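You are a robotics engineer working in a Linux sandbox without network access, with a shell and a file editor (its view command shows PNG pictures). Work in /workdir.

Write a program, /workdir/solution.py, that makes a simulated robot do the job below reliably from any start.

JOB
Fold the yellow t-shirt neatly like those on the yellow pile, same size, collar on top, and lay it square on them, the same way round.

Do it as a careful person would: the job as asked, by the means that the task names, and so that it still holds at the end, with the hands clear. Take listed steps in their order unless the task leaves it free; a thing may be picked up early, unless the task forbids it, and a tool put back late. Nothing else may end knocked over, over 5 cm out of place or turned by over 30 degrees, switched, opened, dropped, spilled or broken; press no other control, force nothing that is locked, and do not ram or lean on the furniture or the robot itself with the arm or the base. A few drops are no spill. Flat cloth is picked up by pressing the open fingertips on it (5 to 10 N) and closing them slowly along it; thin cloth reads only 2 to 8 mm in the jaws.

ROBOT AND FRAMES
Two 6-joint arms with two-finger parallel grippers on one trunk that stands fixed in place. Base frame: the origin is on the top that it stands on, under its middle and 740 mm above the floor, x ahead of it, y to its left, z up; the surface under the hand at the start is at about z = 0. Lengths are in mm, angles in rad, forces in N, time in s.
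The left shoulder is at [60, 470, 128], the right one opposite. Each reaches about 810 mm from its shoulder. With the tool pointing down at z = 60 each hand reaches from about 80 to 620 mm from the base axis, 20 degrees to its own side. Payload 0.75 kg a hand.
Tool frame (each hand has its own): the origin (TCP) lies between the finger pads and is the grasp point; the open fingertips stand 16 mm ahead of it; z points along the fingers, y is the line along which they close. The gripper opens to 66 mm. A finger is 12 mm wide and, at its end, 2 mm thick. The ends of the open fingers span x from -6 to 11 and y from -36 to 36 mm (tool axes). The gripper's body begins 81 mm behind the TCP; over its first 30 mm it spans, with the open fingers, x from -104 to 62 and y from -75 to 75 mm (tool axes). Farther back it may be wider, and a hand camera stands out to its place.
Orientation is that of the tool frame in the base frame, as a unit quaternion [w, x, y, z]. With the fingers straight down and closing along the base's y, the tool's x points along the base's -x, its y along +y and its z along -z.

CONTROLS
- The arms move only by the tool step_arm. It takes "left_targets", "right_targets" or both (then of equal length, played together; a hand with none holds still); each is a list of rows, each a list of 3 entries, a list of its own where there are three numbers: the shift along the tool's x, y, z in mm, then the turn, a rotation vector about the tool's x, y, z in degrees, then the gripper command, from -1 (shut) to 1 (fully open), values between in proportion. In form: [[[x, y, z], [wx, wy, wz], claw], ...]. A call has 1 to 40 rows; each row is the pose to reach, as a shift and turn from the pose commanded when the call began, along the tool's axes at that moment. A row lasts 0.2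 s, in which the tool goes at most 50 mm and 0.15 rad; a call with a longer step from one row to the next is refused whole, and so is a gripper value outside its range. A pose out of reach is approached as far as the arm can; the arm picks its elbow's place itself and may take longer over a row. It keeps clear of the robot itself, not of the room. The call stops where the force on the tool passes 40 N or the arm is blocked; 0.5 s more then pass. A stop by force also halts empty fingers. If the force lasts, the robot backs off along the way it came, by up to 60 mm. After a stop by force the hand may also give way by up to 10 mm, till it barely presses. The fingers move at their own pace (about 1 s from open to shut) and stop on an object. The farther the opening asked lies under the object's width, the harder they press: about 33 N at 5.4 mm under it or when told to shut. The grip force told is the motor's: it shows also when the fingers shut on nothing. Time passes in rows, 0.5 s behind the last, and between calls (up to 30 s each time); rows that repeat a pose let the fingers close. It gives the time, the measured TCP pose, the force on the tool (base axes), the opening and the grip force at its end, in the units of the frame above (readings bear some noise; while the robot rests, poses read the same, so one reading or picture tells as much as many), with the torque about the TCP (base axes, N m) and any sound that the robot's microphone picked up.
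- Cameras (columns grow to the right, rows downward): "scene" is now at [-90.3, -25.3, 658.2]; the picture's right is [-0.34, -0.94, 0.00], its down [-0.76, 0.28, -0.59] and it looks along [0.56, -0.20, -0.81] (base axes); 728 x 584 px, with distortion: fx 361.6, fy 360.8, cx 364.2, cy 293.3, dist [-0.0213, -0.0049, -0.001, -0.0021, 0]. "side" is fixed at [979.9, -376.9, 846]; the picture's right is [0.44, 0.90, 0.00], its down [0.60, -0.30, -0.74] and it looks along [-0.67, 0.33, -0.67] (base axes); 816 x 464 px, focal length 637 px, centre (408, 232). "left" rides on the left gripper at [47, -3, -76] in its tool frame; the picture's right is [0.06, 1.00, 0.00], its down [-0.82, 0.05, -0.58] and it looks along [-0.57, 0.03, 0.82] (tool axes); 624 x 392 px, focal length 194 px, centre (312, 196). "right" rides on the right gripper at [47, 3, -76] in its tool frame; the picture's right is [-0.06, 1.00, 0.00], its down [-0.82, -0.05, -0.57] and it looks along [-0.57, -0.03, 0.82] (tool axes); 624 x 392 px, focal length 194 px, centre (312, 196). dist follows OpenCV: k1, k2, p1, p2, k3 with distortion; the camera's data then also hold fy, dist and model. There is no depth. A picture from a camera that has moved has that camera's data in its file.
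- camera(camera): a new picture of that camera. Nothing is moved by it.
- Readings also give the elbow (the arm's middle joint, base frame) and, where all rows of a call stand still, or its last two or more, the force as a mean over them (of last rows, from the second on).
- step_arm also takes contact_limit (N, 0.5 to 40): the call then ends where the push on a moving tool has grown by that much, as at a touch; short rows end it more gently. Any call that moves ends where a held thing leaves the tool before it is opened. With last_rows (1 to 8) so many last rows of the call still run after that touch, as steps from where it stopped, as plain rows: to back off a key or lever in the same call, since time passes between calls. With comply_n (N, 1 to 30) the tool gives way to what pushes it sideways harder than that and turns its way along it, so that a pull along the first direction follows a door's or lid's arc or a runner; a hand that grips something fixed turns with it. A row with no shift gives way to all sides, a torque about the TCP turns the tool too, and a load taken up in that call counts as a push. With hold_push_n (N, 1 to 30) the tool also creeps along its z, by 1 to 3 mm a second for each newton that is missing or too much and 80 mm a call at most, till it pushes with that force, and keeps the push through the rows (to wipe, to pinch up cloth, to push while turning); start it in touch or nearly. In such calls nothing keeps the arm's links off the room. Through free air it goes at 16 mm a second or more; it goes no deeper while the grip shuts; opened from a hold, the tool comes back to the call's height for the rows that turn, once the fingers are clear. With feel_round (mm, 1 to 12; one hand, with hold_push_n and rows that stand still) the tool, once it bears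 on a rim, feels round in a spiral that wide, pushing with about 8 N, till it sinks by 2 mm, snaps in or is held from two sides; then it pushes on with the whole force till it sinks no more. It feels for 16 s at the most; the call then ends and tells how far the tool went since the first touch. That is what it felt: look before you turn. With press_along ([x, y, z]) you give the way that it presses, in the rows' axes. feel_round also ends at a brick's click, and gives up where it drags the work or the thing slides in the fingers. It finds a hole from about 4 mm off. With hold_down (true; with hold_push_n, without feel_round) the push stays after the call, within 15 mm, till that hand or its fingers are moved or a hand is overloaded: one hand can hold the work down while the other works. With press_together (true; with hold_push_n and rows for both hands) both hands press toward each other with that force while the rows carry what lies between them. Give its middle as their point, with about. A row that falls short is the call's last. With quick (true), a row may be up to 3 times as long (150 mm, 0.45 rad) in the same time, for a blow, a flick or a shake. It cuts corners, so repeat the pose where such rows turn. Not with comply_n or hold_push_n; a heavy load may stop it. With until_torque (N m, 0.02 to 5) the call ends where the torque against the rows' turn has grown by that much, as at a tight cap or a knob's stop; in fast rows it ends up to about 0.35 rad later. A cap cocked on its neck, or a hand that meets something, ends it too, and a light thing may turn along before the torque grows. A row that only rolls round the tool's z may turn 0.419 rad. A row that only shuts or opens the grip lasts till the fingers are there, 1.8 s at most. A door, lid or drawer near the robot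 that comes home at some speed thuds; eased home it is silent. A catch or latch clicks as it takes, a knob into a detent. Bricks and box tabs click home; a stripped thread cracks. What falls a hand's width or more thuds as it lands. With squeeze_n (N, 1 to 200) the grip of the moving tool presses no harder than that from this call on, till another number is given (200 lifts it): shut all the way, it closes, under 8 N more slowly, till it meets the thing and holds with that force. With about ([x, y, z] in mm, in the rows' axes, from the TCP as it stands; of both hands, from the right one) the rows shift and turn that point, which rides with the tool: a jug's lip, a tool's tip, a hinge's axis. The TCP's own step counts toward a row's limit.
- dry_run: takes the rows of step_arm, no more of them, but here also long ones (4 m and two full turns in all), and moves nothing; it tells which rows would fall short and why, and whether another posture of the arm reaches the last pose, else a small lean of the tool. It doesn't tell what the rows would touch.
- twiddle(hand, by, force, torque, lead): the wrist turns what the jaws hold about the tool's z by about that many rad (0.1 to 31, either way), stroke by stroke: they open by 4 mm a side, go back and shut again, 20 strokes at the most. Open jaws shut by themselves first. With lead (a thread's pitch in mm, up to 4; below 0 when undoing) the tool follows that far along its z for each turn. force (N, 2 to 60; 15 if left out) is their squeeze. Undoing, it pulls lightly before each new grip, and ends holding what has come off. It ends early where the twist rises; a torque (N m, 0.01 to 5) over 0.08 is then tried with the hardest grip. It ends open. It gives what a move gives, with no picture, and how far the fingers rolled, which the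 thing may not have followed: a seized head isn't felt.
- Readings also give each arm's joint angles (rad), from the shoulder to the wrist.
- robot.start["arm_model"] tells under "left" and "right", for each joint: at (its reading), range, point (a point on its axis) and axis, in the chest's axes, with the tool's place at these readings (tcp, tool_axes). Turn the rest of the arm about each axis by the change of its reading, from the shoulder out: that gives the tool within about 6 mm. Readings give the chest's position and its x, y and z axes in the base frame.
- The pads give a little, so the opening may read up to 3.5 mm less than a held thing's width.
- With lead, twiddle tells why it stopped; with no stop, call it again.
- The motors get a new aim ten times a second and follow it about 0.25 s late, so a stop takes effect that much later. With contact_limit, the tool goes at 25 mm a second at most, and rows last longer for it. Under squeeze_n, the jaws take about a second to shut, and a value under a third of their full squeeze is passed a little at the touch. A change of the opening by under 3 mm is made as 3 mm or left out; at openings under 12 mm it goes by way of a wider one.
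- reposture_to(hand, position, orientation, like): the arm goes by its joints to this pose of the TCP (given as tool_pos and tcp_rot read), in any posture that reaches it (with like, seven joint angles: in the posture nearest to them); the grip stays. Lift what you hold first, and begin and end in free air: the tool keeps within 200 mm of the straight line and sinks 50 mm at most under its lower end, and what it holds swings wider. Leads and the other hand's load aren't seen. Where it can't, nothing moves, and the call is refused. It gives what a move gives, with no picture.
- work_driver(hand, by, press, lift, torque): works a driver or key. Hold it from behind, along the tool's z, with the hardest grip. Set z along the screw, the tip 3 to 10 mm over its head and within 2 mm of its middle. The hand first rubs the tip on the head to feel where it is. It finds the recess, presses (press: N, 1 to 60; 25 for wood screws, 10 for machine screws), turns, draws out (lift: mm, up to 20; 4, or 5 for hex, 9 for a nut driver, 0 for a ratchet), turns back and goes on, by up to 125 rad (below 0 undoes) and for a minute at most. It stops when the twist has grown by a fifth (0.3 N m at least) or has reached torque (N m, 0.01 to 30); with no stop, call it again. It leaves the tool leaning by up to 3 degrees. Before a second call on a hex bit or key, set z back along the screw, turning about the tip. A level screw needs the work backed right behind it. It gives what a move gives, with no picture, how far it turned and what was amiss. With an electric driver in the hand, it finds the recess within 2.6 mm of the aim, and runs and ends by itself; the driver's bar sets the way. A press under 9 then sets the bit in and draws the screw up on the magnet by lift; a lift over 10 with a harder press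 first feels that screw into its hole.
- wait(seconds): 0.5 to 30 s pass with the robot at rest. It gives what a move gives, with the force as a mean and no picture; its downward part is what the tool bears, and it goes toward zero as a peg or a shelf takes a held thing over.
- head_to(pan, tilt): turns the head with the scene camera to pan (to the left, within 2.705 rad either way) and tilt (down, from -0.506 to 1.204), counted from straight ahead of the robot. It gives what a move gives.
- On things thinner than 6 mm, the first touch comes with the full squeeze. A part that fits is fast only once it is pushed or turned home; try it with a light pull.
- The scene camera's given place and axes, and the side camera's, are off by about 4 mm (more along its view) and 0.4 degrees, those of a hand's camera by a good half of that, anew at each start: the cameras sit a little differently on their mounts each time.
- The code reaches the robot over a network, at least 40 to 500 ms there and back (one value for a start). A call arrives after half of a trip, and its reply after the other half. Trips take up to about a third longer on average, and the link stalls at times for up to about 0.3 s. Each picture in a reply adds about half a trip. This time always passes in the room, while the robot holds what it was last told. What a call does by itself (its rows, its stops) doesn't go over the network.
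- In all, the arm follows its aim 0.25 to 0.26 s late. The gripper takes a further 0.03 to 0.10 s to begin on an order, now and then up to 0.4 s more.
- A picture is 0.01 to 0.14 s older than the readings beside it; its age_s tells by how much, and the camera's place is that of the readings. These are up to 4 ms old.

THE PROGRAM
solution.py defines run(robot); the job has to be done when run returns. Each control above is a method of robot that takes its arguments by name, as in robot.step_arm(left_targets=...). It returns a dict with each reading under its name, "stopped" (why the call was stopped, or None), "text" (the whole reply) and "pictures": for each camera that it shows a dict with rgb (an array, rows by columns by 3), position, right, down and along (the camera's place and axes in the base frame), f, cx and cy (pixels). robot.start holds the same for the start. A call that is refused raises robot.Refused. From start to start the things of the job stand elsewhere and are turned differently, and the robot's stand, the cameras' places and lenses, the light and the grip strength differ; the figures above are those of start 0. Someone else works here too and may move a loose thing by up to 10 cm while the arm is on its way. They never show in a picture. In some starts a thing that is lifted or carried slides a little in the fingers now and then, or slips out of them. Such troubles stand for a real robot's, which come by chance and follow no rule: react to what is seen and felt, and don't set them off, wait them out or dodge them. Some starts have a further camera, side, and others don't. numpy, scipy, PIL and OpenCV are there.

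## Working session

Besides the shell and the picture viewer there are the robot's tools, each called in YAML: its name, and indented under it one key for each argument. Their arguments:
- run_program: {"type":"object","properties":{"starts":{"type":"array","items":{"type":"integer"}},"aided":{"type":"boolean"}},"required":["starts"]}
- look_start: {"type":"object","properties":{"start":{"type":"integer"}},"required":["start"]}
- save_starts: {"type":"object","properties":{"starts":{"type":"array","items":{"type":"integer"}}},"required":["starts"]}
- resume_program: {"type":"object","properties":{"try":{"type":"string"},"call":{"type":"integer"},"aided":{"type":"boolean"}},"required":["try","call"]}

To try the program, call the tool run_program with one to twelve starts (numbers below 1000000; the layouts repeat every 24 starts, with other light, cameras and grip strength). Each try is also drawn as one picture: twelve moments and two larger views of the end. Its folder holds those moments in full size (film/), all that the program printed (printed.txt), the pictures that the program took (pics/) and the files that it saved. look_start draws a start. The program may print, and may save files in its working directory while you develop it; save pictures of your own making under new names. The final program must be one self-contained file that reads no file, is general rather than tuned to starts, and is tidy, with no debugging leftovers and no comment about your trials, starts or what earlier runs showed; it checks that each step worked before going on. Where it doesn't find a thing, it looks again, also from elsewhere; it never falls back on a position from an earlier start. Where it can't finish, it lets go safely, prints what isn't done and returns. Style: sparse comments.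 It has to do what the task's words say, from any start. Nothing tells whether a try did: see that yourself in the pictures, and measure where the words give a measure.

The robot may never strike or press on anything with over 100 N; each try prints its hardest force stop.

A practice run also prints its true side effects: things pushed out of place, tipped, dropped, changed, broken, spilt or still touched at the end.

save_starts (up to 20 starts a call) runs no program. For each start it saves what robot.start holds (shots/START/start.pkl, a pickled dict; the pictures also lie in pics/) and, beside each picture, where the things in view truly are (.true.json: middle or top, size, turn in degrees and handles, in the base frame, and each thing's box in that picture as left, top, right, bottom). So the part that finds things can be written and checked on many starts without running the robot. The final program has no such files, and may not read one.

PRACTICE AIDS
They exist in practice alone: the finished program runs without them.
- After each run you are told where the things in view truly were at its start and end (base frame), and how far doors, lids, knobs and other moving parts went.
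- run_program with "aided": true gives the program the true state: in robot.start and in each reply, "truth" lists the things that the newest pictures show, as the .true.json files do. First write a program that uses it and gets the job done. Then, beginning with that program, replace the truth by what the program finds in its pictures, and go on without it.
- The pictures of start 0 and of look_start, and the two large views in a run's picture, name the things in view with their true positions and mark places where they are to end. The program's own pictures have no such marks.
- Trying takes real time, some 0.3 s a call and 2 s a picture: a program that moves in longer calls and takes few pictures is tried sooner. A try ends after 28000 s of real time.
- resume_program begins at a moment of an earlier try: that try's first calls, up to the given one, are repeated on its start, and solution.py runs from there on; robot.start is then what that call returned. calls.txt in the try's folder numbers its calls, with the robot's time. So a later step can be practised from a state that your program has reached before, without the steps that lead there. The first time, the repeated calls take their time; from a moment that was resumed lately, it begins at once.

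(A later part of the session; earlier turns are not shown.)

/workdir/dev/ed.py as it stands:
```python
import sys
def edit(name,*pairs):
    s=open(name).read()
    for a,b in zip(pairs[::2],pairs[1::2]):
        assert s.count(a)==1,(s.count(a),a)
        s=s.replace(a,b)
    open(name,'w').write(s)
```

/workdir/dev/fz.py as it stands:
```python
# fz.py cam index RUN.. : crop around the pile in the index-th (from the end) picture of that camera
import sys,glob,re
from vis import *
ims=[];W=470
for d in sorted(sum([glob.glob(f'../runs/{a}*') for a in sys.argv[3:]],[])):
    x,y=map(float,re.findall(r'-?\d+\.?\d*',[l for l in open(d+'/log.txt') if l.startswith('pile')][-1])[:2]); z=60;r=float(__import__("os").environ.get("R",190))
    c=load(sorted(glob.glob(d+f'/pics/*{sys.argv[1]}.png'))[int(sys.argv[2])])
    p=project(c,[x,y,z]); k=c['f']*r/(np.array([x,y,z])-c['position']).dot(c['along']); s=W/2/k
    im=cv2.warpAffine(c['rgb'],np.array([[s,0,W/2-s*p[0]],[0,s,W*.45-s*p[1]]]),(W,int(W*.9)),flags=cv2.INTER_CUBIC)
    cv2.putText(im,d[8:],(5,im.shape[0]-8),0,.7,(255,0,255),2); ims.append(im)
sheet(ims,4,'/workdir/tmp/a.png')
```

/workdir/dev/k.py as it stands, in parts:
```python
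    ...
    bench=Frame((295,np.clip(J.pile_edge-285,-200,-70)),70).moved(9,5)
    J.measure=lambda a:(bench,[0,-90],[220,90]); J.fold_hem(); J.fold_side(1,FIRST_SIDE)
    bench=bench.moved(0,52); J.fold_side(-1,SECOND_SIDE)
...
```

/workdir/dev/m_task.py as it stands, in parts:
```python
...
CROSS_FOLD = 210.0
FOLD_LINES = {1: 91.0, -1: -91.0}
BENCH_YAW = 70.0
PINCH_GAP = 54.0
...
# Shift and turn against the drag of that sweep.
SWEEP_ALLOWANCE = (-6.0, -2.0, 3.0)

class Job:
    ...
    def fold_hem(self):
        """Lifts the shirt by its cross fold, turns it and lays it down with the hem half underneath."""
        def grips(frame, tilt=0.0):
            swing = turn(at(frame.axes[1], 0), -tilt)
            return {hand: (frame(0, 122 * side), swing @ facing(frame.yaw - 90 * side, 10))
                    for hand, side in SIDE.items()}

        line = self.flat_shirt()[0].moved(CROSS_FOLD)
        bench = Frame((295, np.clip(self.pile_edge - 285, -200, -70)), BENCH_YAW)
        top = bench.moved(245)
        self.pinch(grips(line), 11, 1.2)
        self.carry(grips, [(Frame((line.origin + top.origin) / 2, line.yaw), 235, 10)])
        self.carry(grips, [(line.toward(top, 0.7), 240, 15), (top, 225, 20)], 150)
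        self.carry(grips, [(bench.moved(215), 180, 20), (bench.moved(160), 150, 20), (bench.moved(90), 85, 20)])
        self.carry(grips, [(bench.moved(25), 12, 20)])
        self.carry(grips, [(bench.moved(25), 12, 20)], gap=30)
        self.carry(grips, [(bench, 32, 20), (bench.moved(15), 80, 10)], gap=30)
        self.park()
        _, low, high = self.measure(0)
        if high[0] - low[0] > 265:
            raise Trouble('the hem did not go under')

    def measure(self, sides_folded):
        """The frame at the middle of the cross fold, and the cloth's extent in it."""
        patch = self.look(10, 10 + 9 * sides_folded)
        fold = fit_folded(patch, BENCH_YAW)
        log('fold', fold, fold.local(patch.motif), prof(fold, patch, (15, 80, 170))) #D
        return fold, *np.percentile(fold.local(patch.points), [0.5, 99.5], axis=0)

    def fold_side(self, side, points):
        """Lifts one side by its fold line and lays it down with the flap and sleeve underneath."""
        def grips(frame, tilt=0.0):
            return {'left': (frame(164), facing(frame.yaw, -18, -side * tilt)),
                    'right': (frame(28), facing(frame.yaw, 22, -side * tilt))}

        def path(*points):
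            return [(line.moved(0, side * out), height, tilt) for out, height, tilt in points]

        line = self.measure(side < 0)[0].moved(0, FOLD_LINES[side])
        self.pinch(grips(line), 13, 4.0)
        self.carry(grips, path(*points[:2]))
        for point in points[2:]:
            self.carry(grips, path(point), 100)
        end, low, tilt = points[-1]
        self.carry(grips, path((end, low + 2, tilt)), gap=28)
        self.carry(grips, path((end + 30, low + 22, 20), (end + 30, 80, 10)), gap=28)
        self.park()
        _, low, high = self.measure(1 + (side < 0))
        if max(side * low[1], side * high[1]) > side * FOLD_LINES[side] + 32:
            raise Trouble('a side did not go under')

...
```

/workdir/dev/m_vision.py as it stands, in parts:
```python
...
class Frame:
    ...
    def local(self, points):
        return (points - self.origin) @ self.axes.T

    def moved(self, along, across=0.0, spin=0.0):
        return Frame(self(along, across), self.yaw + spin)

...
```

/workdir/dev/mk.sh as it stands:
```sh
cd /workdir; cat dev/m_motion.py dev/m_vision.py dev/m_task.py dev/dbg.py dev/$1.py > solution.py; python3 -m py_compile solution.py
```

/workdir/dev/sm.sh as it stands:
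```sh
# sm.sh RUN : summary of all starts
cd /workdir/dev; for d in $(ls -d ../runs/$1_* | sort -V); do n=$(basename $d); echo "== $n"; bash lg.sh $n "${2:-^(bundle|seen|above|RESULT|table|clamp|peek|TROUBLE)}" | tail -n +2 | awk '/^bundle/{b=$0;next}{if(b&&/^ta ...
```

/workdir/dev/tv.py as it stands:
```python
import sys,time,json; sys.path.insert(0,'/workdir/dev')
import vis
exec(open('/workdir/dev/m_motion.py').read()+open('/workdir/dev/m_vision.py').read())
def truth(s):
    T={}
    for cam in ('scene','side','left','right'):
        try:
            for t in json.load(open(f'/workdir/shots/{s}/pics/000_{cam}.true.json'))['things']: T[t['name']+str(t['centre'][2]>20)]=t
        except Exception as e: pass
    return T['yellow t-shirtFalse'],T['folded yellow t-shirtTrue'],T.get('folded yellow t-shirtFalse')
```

View /workdir/tmp/a.png

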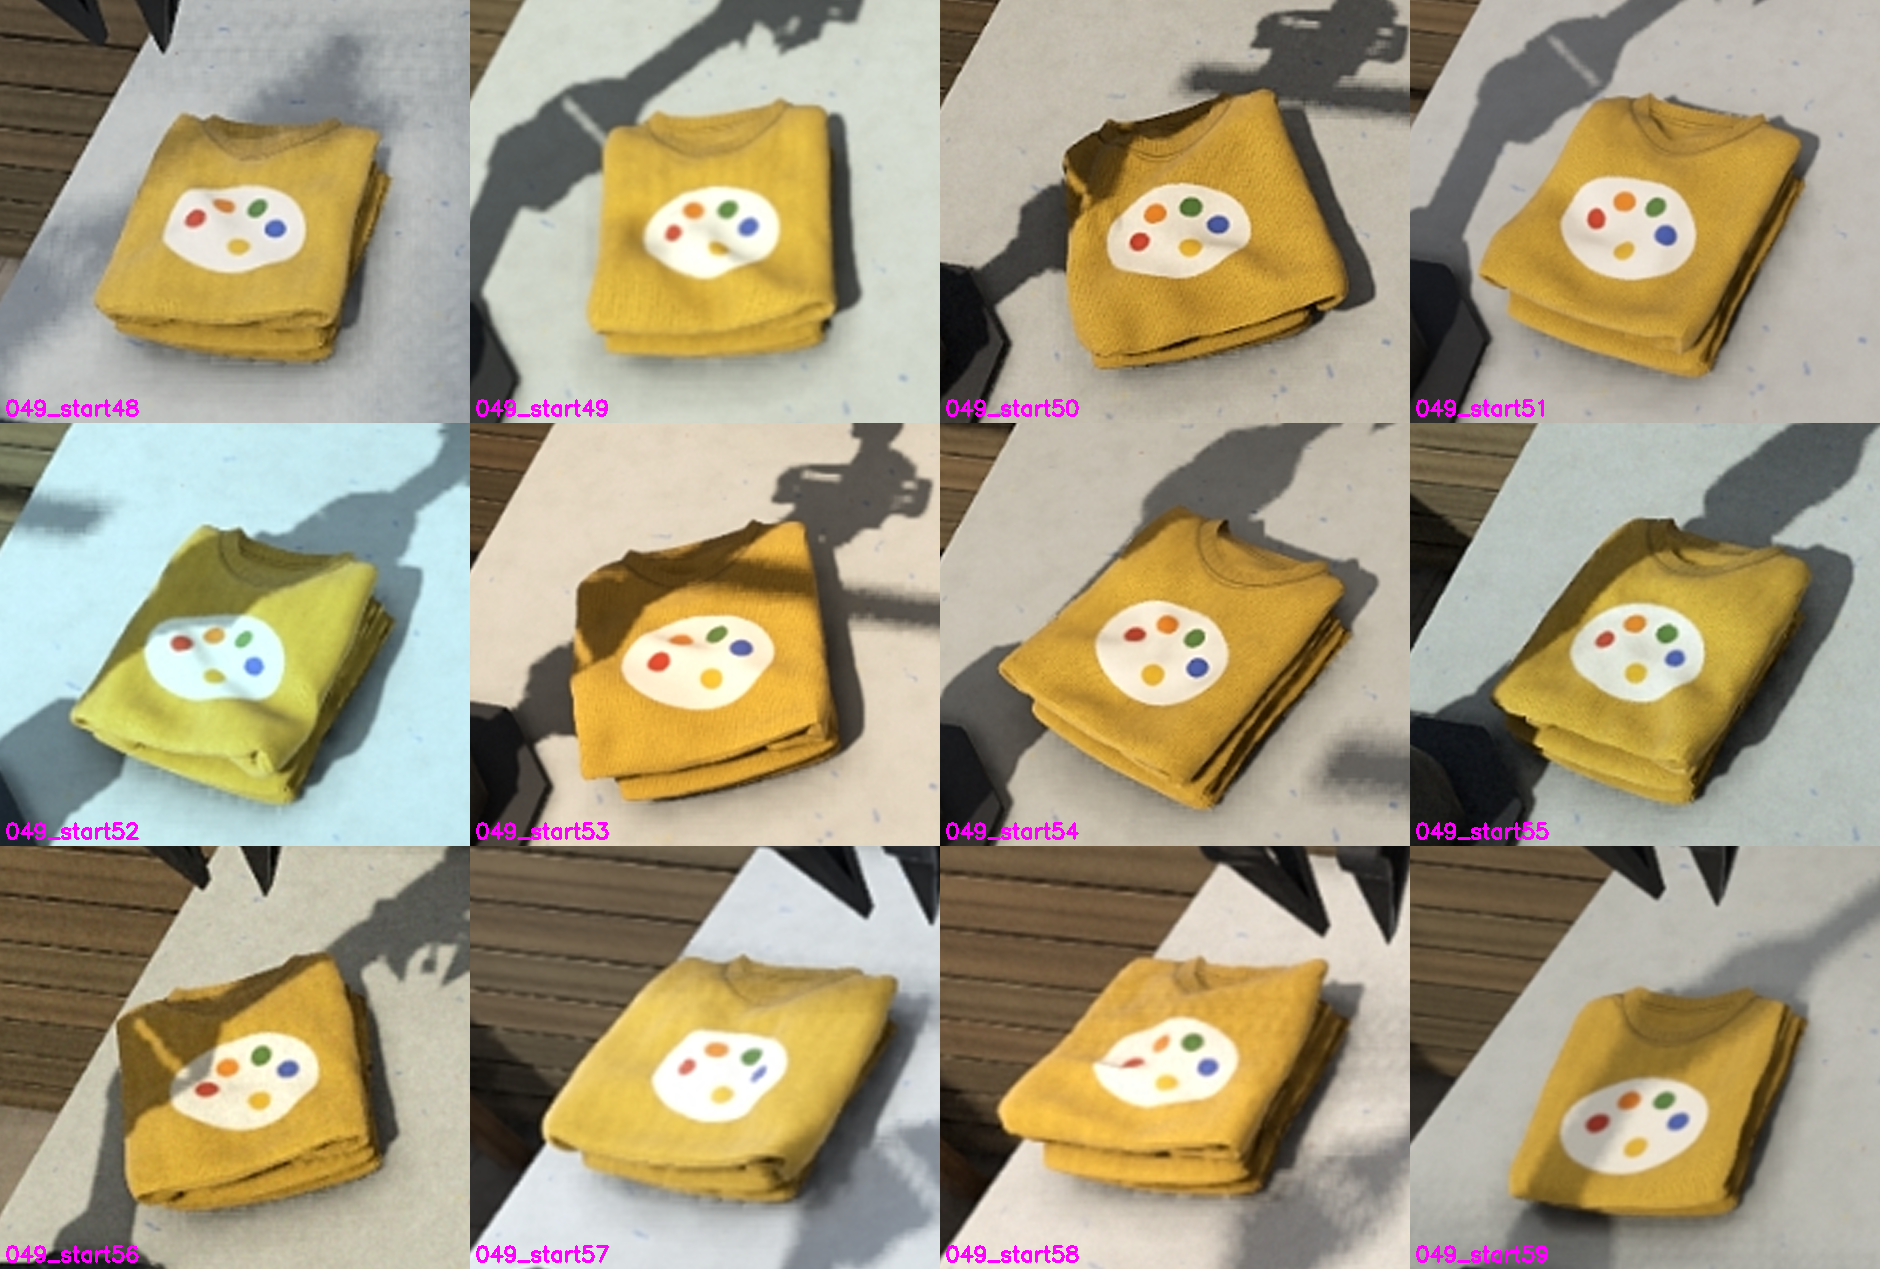

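```bash
cd /workdir/dev; python3 - <<'E'
from ed import edit
edit('m_task.py',
"FOLD_LINES = {1: 91.0, -1: -91.0}\n","SIDE_FOLD = 91.0\n",
"SWEEP_ALLOWANCE = (-6.0, -2.0, 3.0)","SWEEP_ALLOWANCE = (-5.0, 0.0, 3.0)",
"""        _, low, high = self.measure(0)
        if high[0] - low[0] > 265:""","""        if np.percentile(self.measure(0)[1][:, 0], 99.5) > 265:""",
"""and the cloth's extent in it.""","""and the cloth's points in it.""",
"return fold, *np.percentile(fold.local(patch.points), [0.5, 99.5], axis=0)","return fold, fold.local(patch.points)",
"""        line = self.measure(side < 0)[0].moved(0, FOLD_LINES[side])
""","""        second = side < 0
        fold, cloth = self.measure(second)
        # The second fold makes up for a first one that came out wide.
        excess = np.clip(cloth[cloth[:, 0] < 40, 1].max() - SIDE_FOLD - 6, 0, 7) if second else 0
        line = fold.moved(0, side * (SIDE_FOLD - excess))
""",
"""        _, low, high = self.measure(1 + (side < 0))
        if max(side * low[1], side * high[1]) > side * FOLD_LINES[side] + 32:""",
"""        if np.percentile(side * self.measure(1 + second)[1][:, 1], 99.5) > SIDE_FOLD + 32:""")
edit('k.py',"(bench,[0,-90],[220,90])","(bench,np.array([[0,-90],[0,90],[220,90]]))")
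E
python3 k.py 0 | grep -v ^start; bash mk.sh full
```

```text
(no output)
```

run_program:
  starts: [72,73,74,75,76,77,78,79,80,81,82,83]
  aided: true

```text
start 72: the program ran to its end; ended at 203 s after 125 calls; force stops 0; side effects: none; picture: runs/056_start72/film.png
truly, at the start (base frame, mm): yellow t-shirt middle [401.0, -83.0, 2.0], its own corners (two of the hem, then the upper outer ends) [[197.0, 116.0, 2.0], [147.0, -213.0, 2.0], [477.0, -350.0, 3.0], [552.0, 149.0, 3.0]], the middle of its top edge [602.0, -113.0, 2.0], 100% lying open; folded yellow t-shirt middle [350.0, 330.0, 31.0], turned -87.0 degrees; folded yellow t-shirt middle [363.0, 324.0, 10.0], turned -89.0 degrees; wooden chest middle [324.0, -455.0, 39.0], turned -90.0 degrees; wooden foot middle [239.0, -510.0, 17.0], turned -90.0 degrees; wooden pelvis middle [325.0, -560.0, 27.0], turned -90.0 degrees
truly, at the end (base frame, mm): yellow t-shirt middle [347.0, 335.0, 54.0], its own corners (two of the hem, then the upper outer ends) [[428.0, 362.0, 43.0], [428.0, 291.0, 49.0], [380.0, 373.0, 61.0], [351.0, 306.0, 43.0]], the middle of its top edge [462.0, 343.0, 43.0], 28% lying open; folded yellow t-shirt middle [350.0, 330.0, 31.0], turned -87.0 degrees; folded yellow t-shirt middle [363.0, 324.0, 10.0], turned -89.0 degrees; wooden chest middle [324.0, -455.0, 39.0], turned -90.0 degrees; wooden foot middle [239.0, -510.0, 17.0], turned -90.0 degrees; wooden pelvis middle [325.0, -560.0, 27.0], turned -90.0 degrees; wooden foot middle [239.0, -570.0, 17.0], turned -90.0 degrees
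The shirt lies folded on the pile.

start 73: the program ran to its end; ended at 194 s after 119 calls; force stops 0; side effects: none; picture: runs/056_start73/film.png
truly, at the start (base frame, mm): yellow t-shirt middle [373.0, -88.0, 2.0], its own corners (two of the hem, then the upper outer ends) [[146.0, 84.0, 2.0], [137.0, -248.0, 2.0], [481.0, -343.0, 3.0], [494.0, 161.0, 3.0]], the middle of its top edge [576.0, -93.0, 2.0], 100% lying open; folded yellow t-shirt middle [249.0, 242.0, 31.0], turned -76.0 degrees; wooden chest middle [324.0, -455.0, 39.0], turned -90.0 degrees; folded yellow t-shirt middle [263.0, 243.0, 10.0], turned -79.0 degrees; wooden foot middle [239.0, -510.0, 17.0], turned -90.0 degrees; wooden pelvis middle [325.0, -560.0, 27.0], turned -90.0 degrees; wooden foot middle [239.0, -570.0, 17.0], turned -90.0 degrees
truly, at the end (base frame, mm): yellow t-shirt middle [242.0, 250.0, 55.0], its own corners (two of the hem, then the upper outer ends) [[289.0, 282.0, 43.0], [323.0, 265.0, 49.0], [269.0, 299.0, 60.0], [226.0, 259.0, 43.0]], the middle of its top edge [348.0, 279.0, 43.0], 27% lying open; folded yellow t-shirt middle [249.0, 242.0, 31.0], turned -76.0 degrees; folded yellow t-shirt middle [263.0, 243.0, 10.0], turned -79.0 degrees; wooden chest middle [324.0, -455.0, 39.0], turned -90.0 degrees; wooden foot middle [239.0, -510.0, 17.0], turned -90.0 degrees; wooden pelvis middle [325.0, -560.0, 27.0], turned -90.0 degrees; wooden foot middle [239.0, -570.0, 17.0], turned -90.0 degrees
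The shirt lies folded on the pile.

start 74: the program ran to its end; ended at 256 s after 126 calls; force stops 0; side effects: none; picture: runs/056_start74/film.png
truly, at the start (base frame, mm): yellow t-shirt middle [458.0, -56.0, 2.0], its own corners (two of the hem, then the upper outer ends) [[250.0, 139.0, 2.0], [207.0, -191.0, 2.0], [540.0, -321.0, 3.0], [605.0, 178.0, 3.0]], the middle of its top edge [657.0, -81.0, 4.0], 100% lying open; folded yellow t-shirt middle [215.0, 247.0, 31.0], turned -67.0 degrees; folded yellow t-shirt middle [228.0, 243.0, 10.0], turned -69.0 degrees; wooden chest middle [324.0, -455.0, 39.0], turned -90.0 degrees; wooden foot middle [239.0, -510.0, 17.0], turned -90.0 degrees; wooden pelvis middle [325.0, -560.0, 27.0], turned -90.0 degrees
truly, at the end (base frame, mm): yellow t-shirt middle [206.0, 249.0, 55.0], its own corners (two of the hem, then the upper outer ends) [[242.0, 299.0, 43.0], [304.0, 247.0, 47.0], [228.0, 298.0, 62.0], [230.0, 231.0, 43.0]], the middle of its top edge [315.0, 291.0, 47.0], 28% lying open; folded yellow t-shirt middle [215.0, 247.0, 31.0], turned -67.0 degrees; folded yellow t-shirt middle [228.0, 243.0, 10.0], turned -69.0 degrees; wooden chest middle [324.0, -455.0, 39.0], turned -90.0 degrees; wooden foot middle [239.0, -510.0, 17.0], turned -90.0 degrees; wooden pelvis middle [325.0, -560.0, 27.0], turned -90.0 degrees; wooden foot middle [239.0, -570.0, 17.0], turned -90.0 degrees
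The shirt lies folded on the pile.

start 75: the program ran to its end; ended at 245 s after 134 calls; force stops 0; side effects: none; picture: runs/056_start75/film.png
truly, at the start (base frame, mm): yellow t-shirt middle [372.0, -66.0, 2.0], its own corners (two of the hem, then the upper outer ends) [[160.0, 125.0, 2.0], [124.0, -206.0, 2.0], [458.0, -329.0, 3.0], [514.0, 173.0, 3.0]], the middle of its top edge [574.0, -88.0, 2.0], 100% lying open; folded yellow t-shirt middle [213.0, 255.0, 31.0], turned -98.0 degrees; folded yellow t-shirt middle [222.0, 239.0, 10.0], turned -100.0 degrees; wooden chest middle [324.0, -455.0, 39.0], turned -90.0 degrees; wooden foot middle [239.0, -510.0, 17.0], turned -90.0 degrees
truly, at the end (base frame, mm): yellow t-shirt middle [215.0, 260.0, 54.0], its own corners (two of the hem, then the upper outer ends) [[300.0, 262.0, 44.0], [280.0, 209.0, 51.0], [276.0, 288.0, 51.0], [226.0, 214.0, 43.0]], the middle of its top edge [328.0, 231.0, 42.0], 28% lying open; folded yellow t-shirt middle [213.0, 255.0, 31.0], turned -98.0 degrees; folded yellow t-shirt middle [222.0, 239.0, 10.0], turned -100.0 degrees; wooden chest middle [324.0, -455.0, 39.0], turned -90.0 degrees; wooden foot middle [239.0, -510.0, 17.0], turned -90.0 degrees; wooden pelvis middle [325.0, -560.0, 27.0], turned -90.0 degrees; wooden foot middle [239.0, -570.0, 17.0], turned -90.0 degrees
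The shirt lies folded on the pile.

start 76: the program ran to its end; ended at 210 s after 117 calls; force stops 0; side effects: none; picture: runs/056_start76/film.png
truly, at the start (base frame, mm): yellow t-shirt middle [409.0, -70.0, 2.0], its own corners (two of the hem, then the upper outer ends) [[181.0, 100.0, 2.0], [175.0, -232.0, 2.0], [519.0, -324.0, 3.0], [528.0, 180.0, 3.0]], the middle of its top edge [612.0, -74.0, 2.0], 100% lying open; folded yellow t-shirt middle [283.0, 255.0, 31.0], turned -99.0 degrees; folded yellow t-shirt middle [291.0, 241.0, 10.0], turned -102.0 degrees; wooden chest middle [324.0, -455.0, 39.0], turned -90.0 degrees; wooden foot middle [239.0, -510.0, 17.0], turned -90.0 degrees
truly, at the end (base frame, mm): yellow t-shirt middle [279.0, 261.0, 55.0], its own corners (two of the hem, then the upper outer ends) [[361.0, 277.0, 43.0], [355.0, 239.0, 43.0], [316.0, 296.0, 54.0], [295.0, 205.0, 42.0]], the middle of its top edge [397.0, 250.0, 43.0], 27% lying open; folded yellow t-shirt middle [283.0, 255.0, 31.0], turned -99.0 degrees; folded yellow t-shirt middle [291.0, 241.0, 10.0], turned -102.0 degrees; wooden chest middle [324.0, -455.0, 39.0], turned -90.0 degrees; wooden foot middle [239.0, -510.0, 17.0], turned -90.0 degrees; wooden pelvis middle [325.0, -560.0, 27.0], turned -90.0 degrees; wooden foot middle [239.0, -570.0, 17.0], turned -90.0 degrees
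The shirt lies folded on the pile.

start 77: the program ran to its end; ended at 197 s after 118 calls; force stops 0; side effects: none; picture: runs/056_start77/film.png
truly, at the start (base frame, mm): yellow t-shirt middle [394.0, -66.0, 2.0], its own corners (two of the hem, then the upper outer ends) [[133.0, 50.0, 2.0], [202.0, -276.0, 2.0], [558.0, -289.0, 3.0], [453.0, 203.0, 3.0]], the middle of its top edge [593.0, -24.0, 2.0], 100% lying open; folded yellow t-shirt middle [222.0, 267.0, 31.0], turned -64.0 degrees; folded yellow t-shirt middle [235.0, 262.0, 10.0], turned -67.0 degrees; wooden chest middle [324.0, -455.0, 39.0], turned -90.0 degrees; wooden foot middle [239.0, -510.0, 17.0], turned -90.0 degrees; wooden pelvis middle [325.0, -560.0, 27.0], turned -90.0 degrees; wooden foot middle [239.0, -570.0, 17.0], turned -90.0 degrees
truly, at the end (base frame, mm): yellow t-shirt middle [215.0, 269.0, 58.0], its own corners (two of the hem, then the upper outer ends) [[265.0, 319.0, 43.0], [312.0, 259.0, 46.0], [244.0, 310.0, 57.0], [243.0, 236.0, 43.0]], the middle of its top edge [316.0, 324.0, 43.0], 26% lying open; folded yellow t-shirt middle [222.0, 267.0, 31.0], turned -64.0 degrees; folded yellow t-shirt middle [235.0, 262.0, 10.0], turned -67.0 degrees; wooden chest middle [324.0, -455.0, 39.0], turned -90.0 degrees; wooden foot middle [239.0, -510.0, 17.0], turned -90.0 degrees; wooden pelvis middle [325.0, -560.0, 27.0], turned -90.0 degrees; wooden foot middle [239.0, -570.0, 17.0], turned -90.0 degrees
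The shirt lies folded on the pile.

start 78: the program ran to its end; ended at 194 s after 120 calls; force stops 0; side effects: none; picture: runs/056_start78/film.png
truly, at the start (base frame, mm): yellow t-shirt middle [464.0, -102.0, 2.0], its own corners (two of the hem, then the upper outer ends) [[243.0, 77.0, 2.0], [224.0, -255.0, 2.0], [566.0, -359.0, 3.0], [595.0, 140.0, 4.0]], the middle of its top edge [666.0, -111.0, 2.0], 100% lying open; folded yellow t-shirt middle [248.0, 255.0, 31.0], turned -109.0 degrees; folded yellow t-shirt middle [254.0, 246.0, 10.0], turned -112.0 degrees; wooden chest middle [324.0, -455.0, 39.0], turned -90.0 degrees; wooden foot middle [239.0, -510.0, 17.0], turned -90.0 degrees
truly, at the end (base frame, mm): yellow t-shirt middle [248.0, 256.0, 56.0], its own corners (two of the hem, then the upper outer ends) [[302.0, 270.0, 52.0], [303.0, 209.0, 50.0], [284.0, 274.0, 47.0], [253.0, 234.0, 42.0]], the middle of its top edge [355.0, 205.0, 42.0], 29% lying open; folded yellow t-shirt middle [248.0, 255.0, 31.0], turned -109.0 degrees; folded yellow t-shirt middle [254.0, 246.0, 10.0], turned -112.0 degrees; wooden chest middle [324.0, -455.0, 39.0], turned -90.0 degrees; wooden foot middle [239.0, -510.0, 17.0], turned -90.0 degrees; wooden pelvis middle [325.0, -560.0, 27.0], turned -90.0 degrees; wooden foot middle [239.0, -570.0, 17.0], turned -90.0 degrees
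The shirt lies folded on the pile.

start 79: the program ran to its end; ended at 192 s after 119 calls; force stops 0; side effects: none; picture: runs/056_start79/film.png
truly, at the start (base frame, mm): yellow t-shirt middle [445.0, -106.0, 2.0], its own corners (two of the hem, then the upper outer ends) [[203.0, 45.0, 2.0], [225.0, -288.0, 3.0], [574.0, -350.0, 2.0], [543.0, 153.0, 4.0]], the middle of its top edge [647.0, -93.0, 2.0], 100% lying open; wooden chest middle [324.0, -455.0, 39.0], turned -90.0 degrees; wooden pelvis middle [325.0, -560.0, 27.0], turned -90.0 degrees; wooden foot middle [239.0, -510.0, 17.0], turned -90.0 degrees; wooden foot middle [239.0, -570.0, 17.0], turned -90.0 degrees; folded yellow t-shirt middle [244.0, 300.0, 31.0], turned -101.0 degrees; figure plinth middle [295.0, -690.0, 15.0], turned -90.0 degrees; folded yellow t-shirt middle [246.0, 293.0, 10.0], turned -102.0 degrees; leaflet middle [588.0, -730.0, 133.0], turned -90.0 degrees; wooden thigh middle [354.0, -815.0, 51.0], turned -90.0 degrees; wooden head middle [294.0, -815.0, 32.0], turned -90.0 degrees; wooden upper arm middle [227.0, -820.0, 13.0], turned -90.0 degrees; wooden shin middle [294.0, -868.0, 47.0], turned -90.0 degrees
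truly, at the end (base frame, mm): yellow t-shirt middle [250.0, 293.0, 54.0], its own corners (two of the hem, then the upper outer ends) [[314.0, 304.0, 43.0], [327.0, 261.0, 43.0], [288.0, 315.0, 60.0], [261.0, 257.0, 43.0]], the middle of its top edge [365.0, 278.0, 29.0], 28% lying open; folded yellow t-shirt middle [245.0, 301.0, 31.0], turned -100.0 degrees; folded yellow t-shirt middle [246.0, 293.0, 10.0], turned -102.0 degrees; wooden chest middle [324.0, -455.0, 39.0], turned -90.0 degrees; wooden foot middle [239.0, -510.0, 17.0], turned -90.0 degrees; wooden pelvis middle [325.0, -560.0, 27.0], turned -90.0 degrees; wooden foot middle [239.0, -570.0, 17.0], turned -90.0 degrees
The shirt lies folded on the pile.

start 80: the program ran to its end; ended at 196 s after 124 calls; force stops 0; side effects: none; picture: runs/056_start80/film.png
truly, at the start (base frame, mm): yellow t-shirt middle [415.0, -51.0, 2.0], its own corners (two of the hem, then the upper outer ends) [[199.0, 135.0, 2.0], [170.0, -196.0, 2.0], [508.0, -312.0, 3.0], [554.0, 188.0, 3.0]], the middle of its top edge [616.0, -67.0, 2.0], 100% lying open; wooden chest middle [274.0, -405.0, 39.0], turned -90.0 degrees; folded yellow t-shirt middle [331.0, 404.0, 31.0], turned -64.0 degrees; folded yellow t-shirt middle [343.0, 399.0, 10.0], turned -67.0 degrees; wooden foot middle [189.0, -460.0, 17.0], turned -90.0 degrees; wooden pelvis middle [275.0, -510.0, 27.0], turned -90.0 degrees
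truly, at the end (base frame, mm): yellow t-shirt middle [329.0, 394.0, 54.0], its own corners (two of the hem, then the upper outer ends) [[383.0, 458.0, 43.0], [418.0, 416.0, 43.0], [343.0, 452.0, 53.0], [360.0, 383.0, 43.0]], the middle of its top edge [431.0, 452.0, 43.0], 28% lying open; folded yellow t-shirt middle [330.0, 406.0, 31.0], turned -63.0 degrees; folded yellow t-shirt middle [343.0, 400.0, 10.0], turned -66.0 degrees; wooden chest middle [274.0, -405.0, 39.0], turned -90.0 degrees; wooden foot middle [189.0, -460.0, 17.0], turned -90.0 degrees; wooden pelvis middle [275.0, -510.0, 27.0], turned -90.0 degrees; wooden foot middle [189.0, -520.0, 17.0], turned -90.0 degrees
The shirt lies folded on the pile.

start 81: the program ran to its end; ended at 205 s after 119 calls; force stops 0; side effects: none; picture: runs/056_start81/film.png
truly, at the start (base frame, mm): yellow t-shirt middle [371.0, 128.0, 2.0], its own corners (two of the hem, then the upper outer ends) [[178.0, 337.0, 2.0], [111.0, 11.0, 2.0], [433.0, -142.0, 3.0], [534.0, 352.0, 3.0]], the middle of its top edge [570.0, 87.0, 2.0], 100% lying open; wooden chest middle [274.0, -255.0, 39.0], turned -90.0 degrees; folded yellow t-shirt middle [344.0, 579.0, 31.0], turned -88.0 degrees; wooden foot middle [189.0, -310.0, 17.0], turned -90.0 degrees; folded yellow t-shirt middle [355.0, 572.0, 10.0], turned -91.0 degrees; wooden pelvis middle [275.0, -360.0, 27.0], turned -90.0 degrees; wooden foot middle [189.0, -370.0, 17.0], turned -90.0 degrees
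truly, at the end (base frame, mm): yellow t-shirt middle [334.0, 579.0, 54.0], its own corners (two of the hem, then the upper outer ends) [[404.0, 622.0, 43.0], [405.0, 549.0, 47.0], [373.0, 614.0, 54.0], [357.0, 557.0, 43.0]], the middle of its top edge [452.0, 583.0, 43.0], 30% lying open; folded yellow t-shirt middle [344.0, 579.0, 31.0], turned -88.0 degrees; folded yellow t-shirt middle [355.0, 572.0, 10.0], turned -91.0 degrees; wooden chest middle [274.0, -255.0, 39.0], turned -90.0 degrees; wooden pelvis middle [275.0, -360.0, 27.0], turned -90.0 degrees; wooden foot middle [189.0, -310.0, 17.0], turned -90.0 degrees; wooden foot middle [189.0, -370.0, 17.0], turned -90.0 degrees; figure plinth middle [245.0, -490.0, 15.0], turned -90.0 degrees; leaflet middle [538.0, -530.0, 133.0], turned -90.0 degrees; wooden thigh middle [304.0, -615.0, 51.0], turned -90.0 degrees; wooden head middle [244.0, -615.0, 32.0], turned -90.0 degrees
The shirt lies folded on the pile.

start 82: the program ran to its end; ended at 223 s after 133 calls; force stops 0; side effects: none; picture: runs/056_start82/film.png
truly, at the start (base frame, mm): yellow t-shirt middle [385.0, 123.0, 2.0], its own corners (two of the hem, then the upper outer ends) [[116.0, 217.0, 2.0], [210.0, -102.0, 2.0], [566.0, -87.0, 3.0], [424.0, 397.0, 3.0]], the middle of its top edge [580.0, 180.0, 2.0], 100% lying open; wooden chest middle [274.0, -255.0, 39.0], turned -90.0 degrees; wooden foot middle [189.0, -310.0, 17.0], turned -90.0 degrees; wooden pelvis middle [275.0, -360.0, 27.0], turned -90.0 degrees; wooden foot middle [189.0, -370.0, 17.0], turned -90.0 degrees; folded yellow t-shirt middle [374.0, 592.0, 31.0], turned -86.0 degrees; folded yellow t-shirt middle [388.0, 588.0, 10.0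], turned -88.0 degrees
truly, at the end (base frame, mm): yellow t-shirt middle [374.0, 593.0, 53.0], its own corners (two of the hem, then the upper outer ends) [[434.0, 622.0, 43.0], [461.0, 582.0, 43.0], [406.0, 632.0, 53.0], [402.0, 585.0, 43.0]], the middle of its top edge [490.0, 615.0, 40.0], 29% lying open; folded yellow t-shirt middle [375.0, 594.0, 31.0], turned -85.0 degrees; folded yellow t-shirt middle [388.0, 589.0, 10.0], turned -88.0 degrees; wooden chest middle [274.0, -255.0, 39.0], turned -90.0 degrees; wooden pelvis middle [275.0, -360.0, 27.0], turned -90.0 degrees; wooden foot middle [189.0, -310.0, 17.0], turned -90.0 degrees; wooden foot middle [189.0, -370.0, 17.0], turned -90.0 degrees; figure plinth middle [245.0, -490.0, 15.0], turned -90.0 degrees; leaflet middle [538.0, -530.0, 133.0], turned -90.0 degrees; wooden thigh middle [304.0, -615.0, 51.0], turned -90.0 degrees; wooden head middle [244.0, -615.0, 32.0], turned -90.0 degrees
The shirt lies folded on the pile.

start 83: the program ran to its end; ended at 222 s after 125 calls; force stops 0; side effects: none; picture: runs/056_start83/film.png
truly, at the start (base frame, mm): yellow t-shirt middle [379.0, 15.0, 2.0], its own corners (two of the hem, then the upper outer ends) [[139.0, 169.0, 2.0], [157.0, -163.0, 2.0], [506.0, -230.0, 3.0], [481.0, 273.0, 3.0]], the middle of its top edge [582.0, 26.0, 2.0], 100% lying open; wooden chest middle [324.0, -355.0, 39.0], turned -90.0 degrees; folded yellow t-shirt middle [326.0, 432.0, 31.0], turned -82.0 degrees; folded yellow t-shirt middle [339.0, 431.0, 10.0], turned -85.0 degrees; wooden foot middle [239.0, -410.0, 17.0], turned -90.0 degrees; wooden pelvis middle [325.0, -460.0, 27.0], turned -90.0 degrees; wooden foot middle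 [239.0, -470.0, 17.0], turned -90.0 degrees
truly, at the end (base frame, mm): yellow t-shirt middle [321.0, 439.0, 55.0], its own corners (two of the hem, then the upper outer ends) [[388.0, 464.0, 43.0], [410.0, 419.0, 47.0], [363.0, 475.0, 55.0], [334.0, 402.0, 43.0]], the middle of its top edge [438.0, 444.0, 43.0], 27% lying open; folded yellow t-shirt middle [326.0, 432.0, 31.0], turned -82.0 degrees; folded yellow t-shirt middle [339.0, 431.0, 10.0], turned -85.0 degrees; wooden chest middle [324.0, -355.0, 39.0], turned -90.0 degrees; wooden foot middle [239.0, -410.0, 17.0], turned -90.0 degrees; wooden pelvis middle [325.0, -460.0, 27.0], turned -90.0 degrees; wooden foot middle [239.0, -470.0, 17.0], turned -90.0 degrees; figure plinth middle [295.0, -590.0, 15.0], turned -90.0 degrees
The shirt lies folded on the pile.
```

```bash
cd /workdir/dev; cp m_task.py m_task_056.py; bash sm.sh 056 "^(RESULT|hangs|MOVED|TROUBLE)" 70 | tr '\n' ' ' | sed 's/== /\n/g; s/RESULT/|/g'; echo; python3 ph.py 056 | sed 's/slv.*cl/cl/'; python3 fz.py scene -1 056
```

```text
056_start72 | [2.6 9.6] -2.4 14 [212.8 179.5] 192 | [0.5 4.9] -0.6 6 [214.1 177.8] 192 
056_start73 | [2.3 5.2] 0.5 6 [214.6 185.8] 173 
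056_start74 | [4.2 11.7] -4.6 20 [212.4 192.3] 149 | [0.1 1.5] -2.8 6 [213.1 189.5] 157 
056_start75 | [5.2 6.8] -6.9 19 [211.1 178.2] 139 | [3.4 3. ] -5.4 13 [210.9 175.7] 138 | [2.4 2.3] -4.2 10 [211.1 174.8] 138 
056_start76 | [2.9 6.6] 1.5 9 [214.8 174.7] 177 
056_start77 | [0.4 8. ] -1.6 11 [210.6 175.4] 163 
056_start78 | [5.2 -0.8] -3.2 11 [216.1 186.5] 162 
056_start79 | [1.8 -2.9] 1.3 5 [214.1 186. ] 119 
056_start80 | [-0.3 -6.2] 3.4 12 [212.7 182.3] 149 | [0.1 -5.7] 1.8 9 [211.6 181.9] 147 
056_start81 | [-2.9 3.7] 0.4 4 [213. 188.7] 177 
056_start82 | [10.2 6.7] 3.9 17 [215.1 190.9] 219 | [5.4 1.6] 5.5 15 [214.6 192. ] 219 | [4.7 0.9] 4.9 13 [214.9 192.1] 219 
056_start83 | [0.9 7.8] -3.7 14 [208. 174.7] 154 | [-1. 4.2] -2.3 8 [209.2 172.7] 154 
056_start72 W 177.0 R -86.0 cl [-5. 12.] land [-2, -6, 1] [-17, -2, 10] [-2, -3, -1] [-1, 5, 3] top 36.0 36.0
056_start73 W 185.0 R -88.0 cl [-6. 13.] land [-5, -3, 3] [-17, 2, 10] [-3, 1, 8] [-1, 9, 3] top 34.0 38.0
056_start74 W 192.0 R -94.0 cl [-7. 14.] land [-4, -8, 1] [0, 4, 2] top 39.0 41.0
056_start75 W 175.0 R -86.0 cl [-7. 12.] land [1, -3, 0] [-9, -1, 3] [4, -1, -6] [6, 8, -3] top 38.0 40.0
056_start76 W 178.0 R -88.0 cl [-5. 14.] land [-1, -8, 3] [-16, -3, 13] [-2, -3, 2] [0, 1, 4] top 33.0 35.0
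056_start77 W 174.0 R -89.0 cl [-10.  13.] land [-3, -6, -1] [-2, 5, 1] top 35.0 42.0
056_start78 W 188.0 R -86.0 cl [-4. 15.] land [-6, -8, 0] [-17, -2, 8] [-14, -3, 5] [-2, -2, -2] [-1, 3, -3] top 36.0 41.0
056_start79 W 182.0 R -90.0 cl [-7. 12.] land [5, -11, 4] [9, -5, 7] top 41.0 38.0
056_start80 W 187.0 R -86.0 cl [-13.  10.] land [-6, -21, 1] [-2, -10, 7] top 37.0 43.0
056_start81 W 188.0 R -87.0 cl [-6. 10.] land [-10, -15, 0] [-24, -10, 10] [-8, -8, 3] [-6, 1, 1] top 32.0 34.0
056_start82 W 196.0 R -92.0 cl [-9. 10.] land [1, -19, 6] [1, -16, 6] [3, -13, 5] [6, -1, 10] top 37.0 35.0
056_start83 W 169.0 R -82.0 cl [-6.  8.] land [-4, -8, -4] [-17, -4, 4] [2, -1, -9] [3, -2, -12] [2, 8, -8] top 37.0 44.0
```

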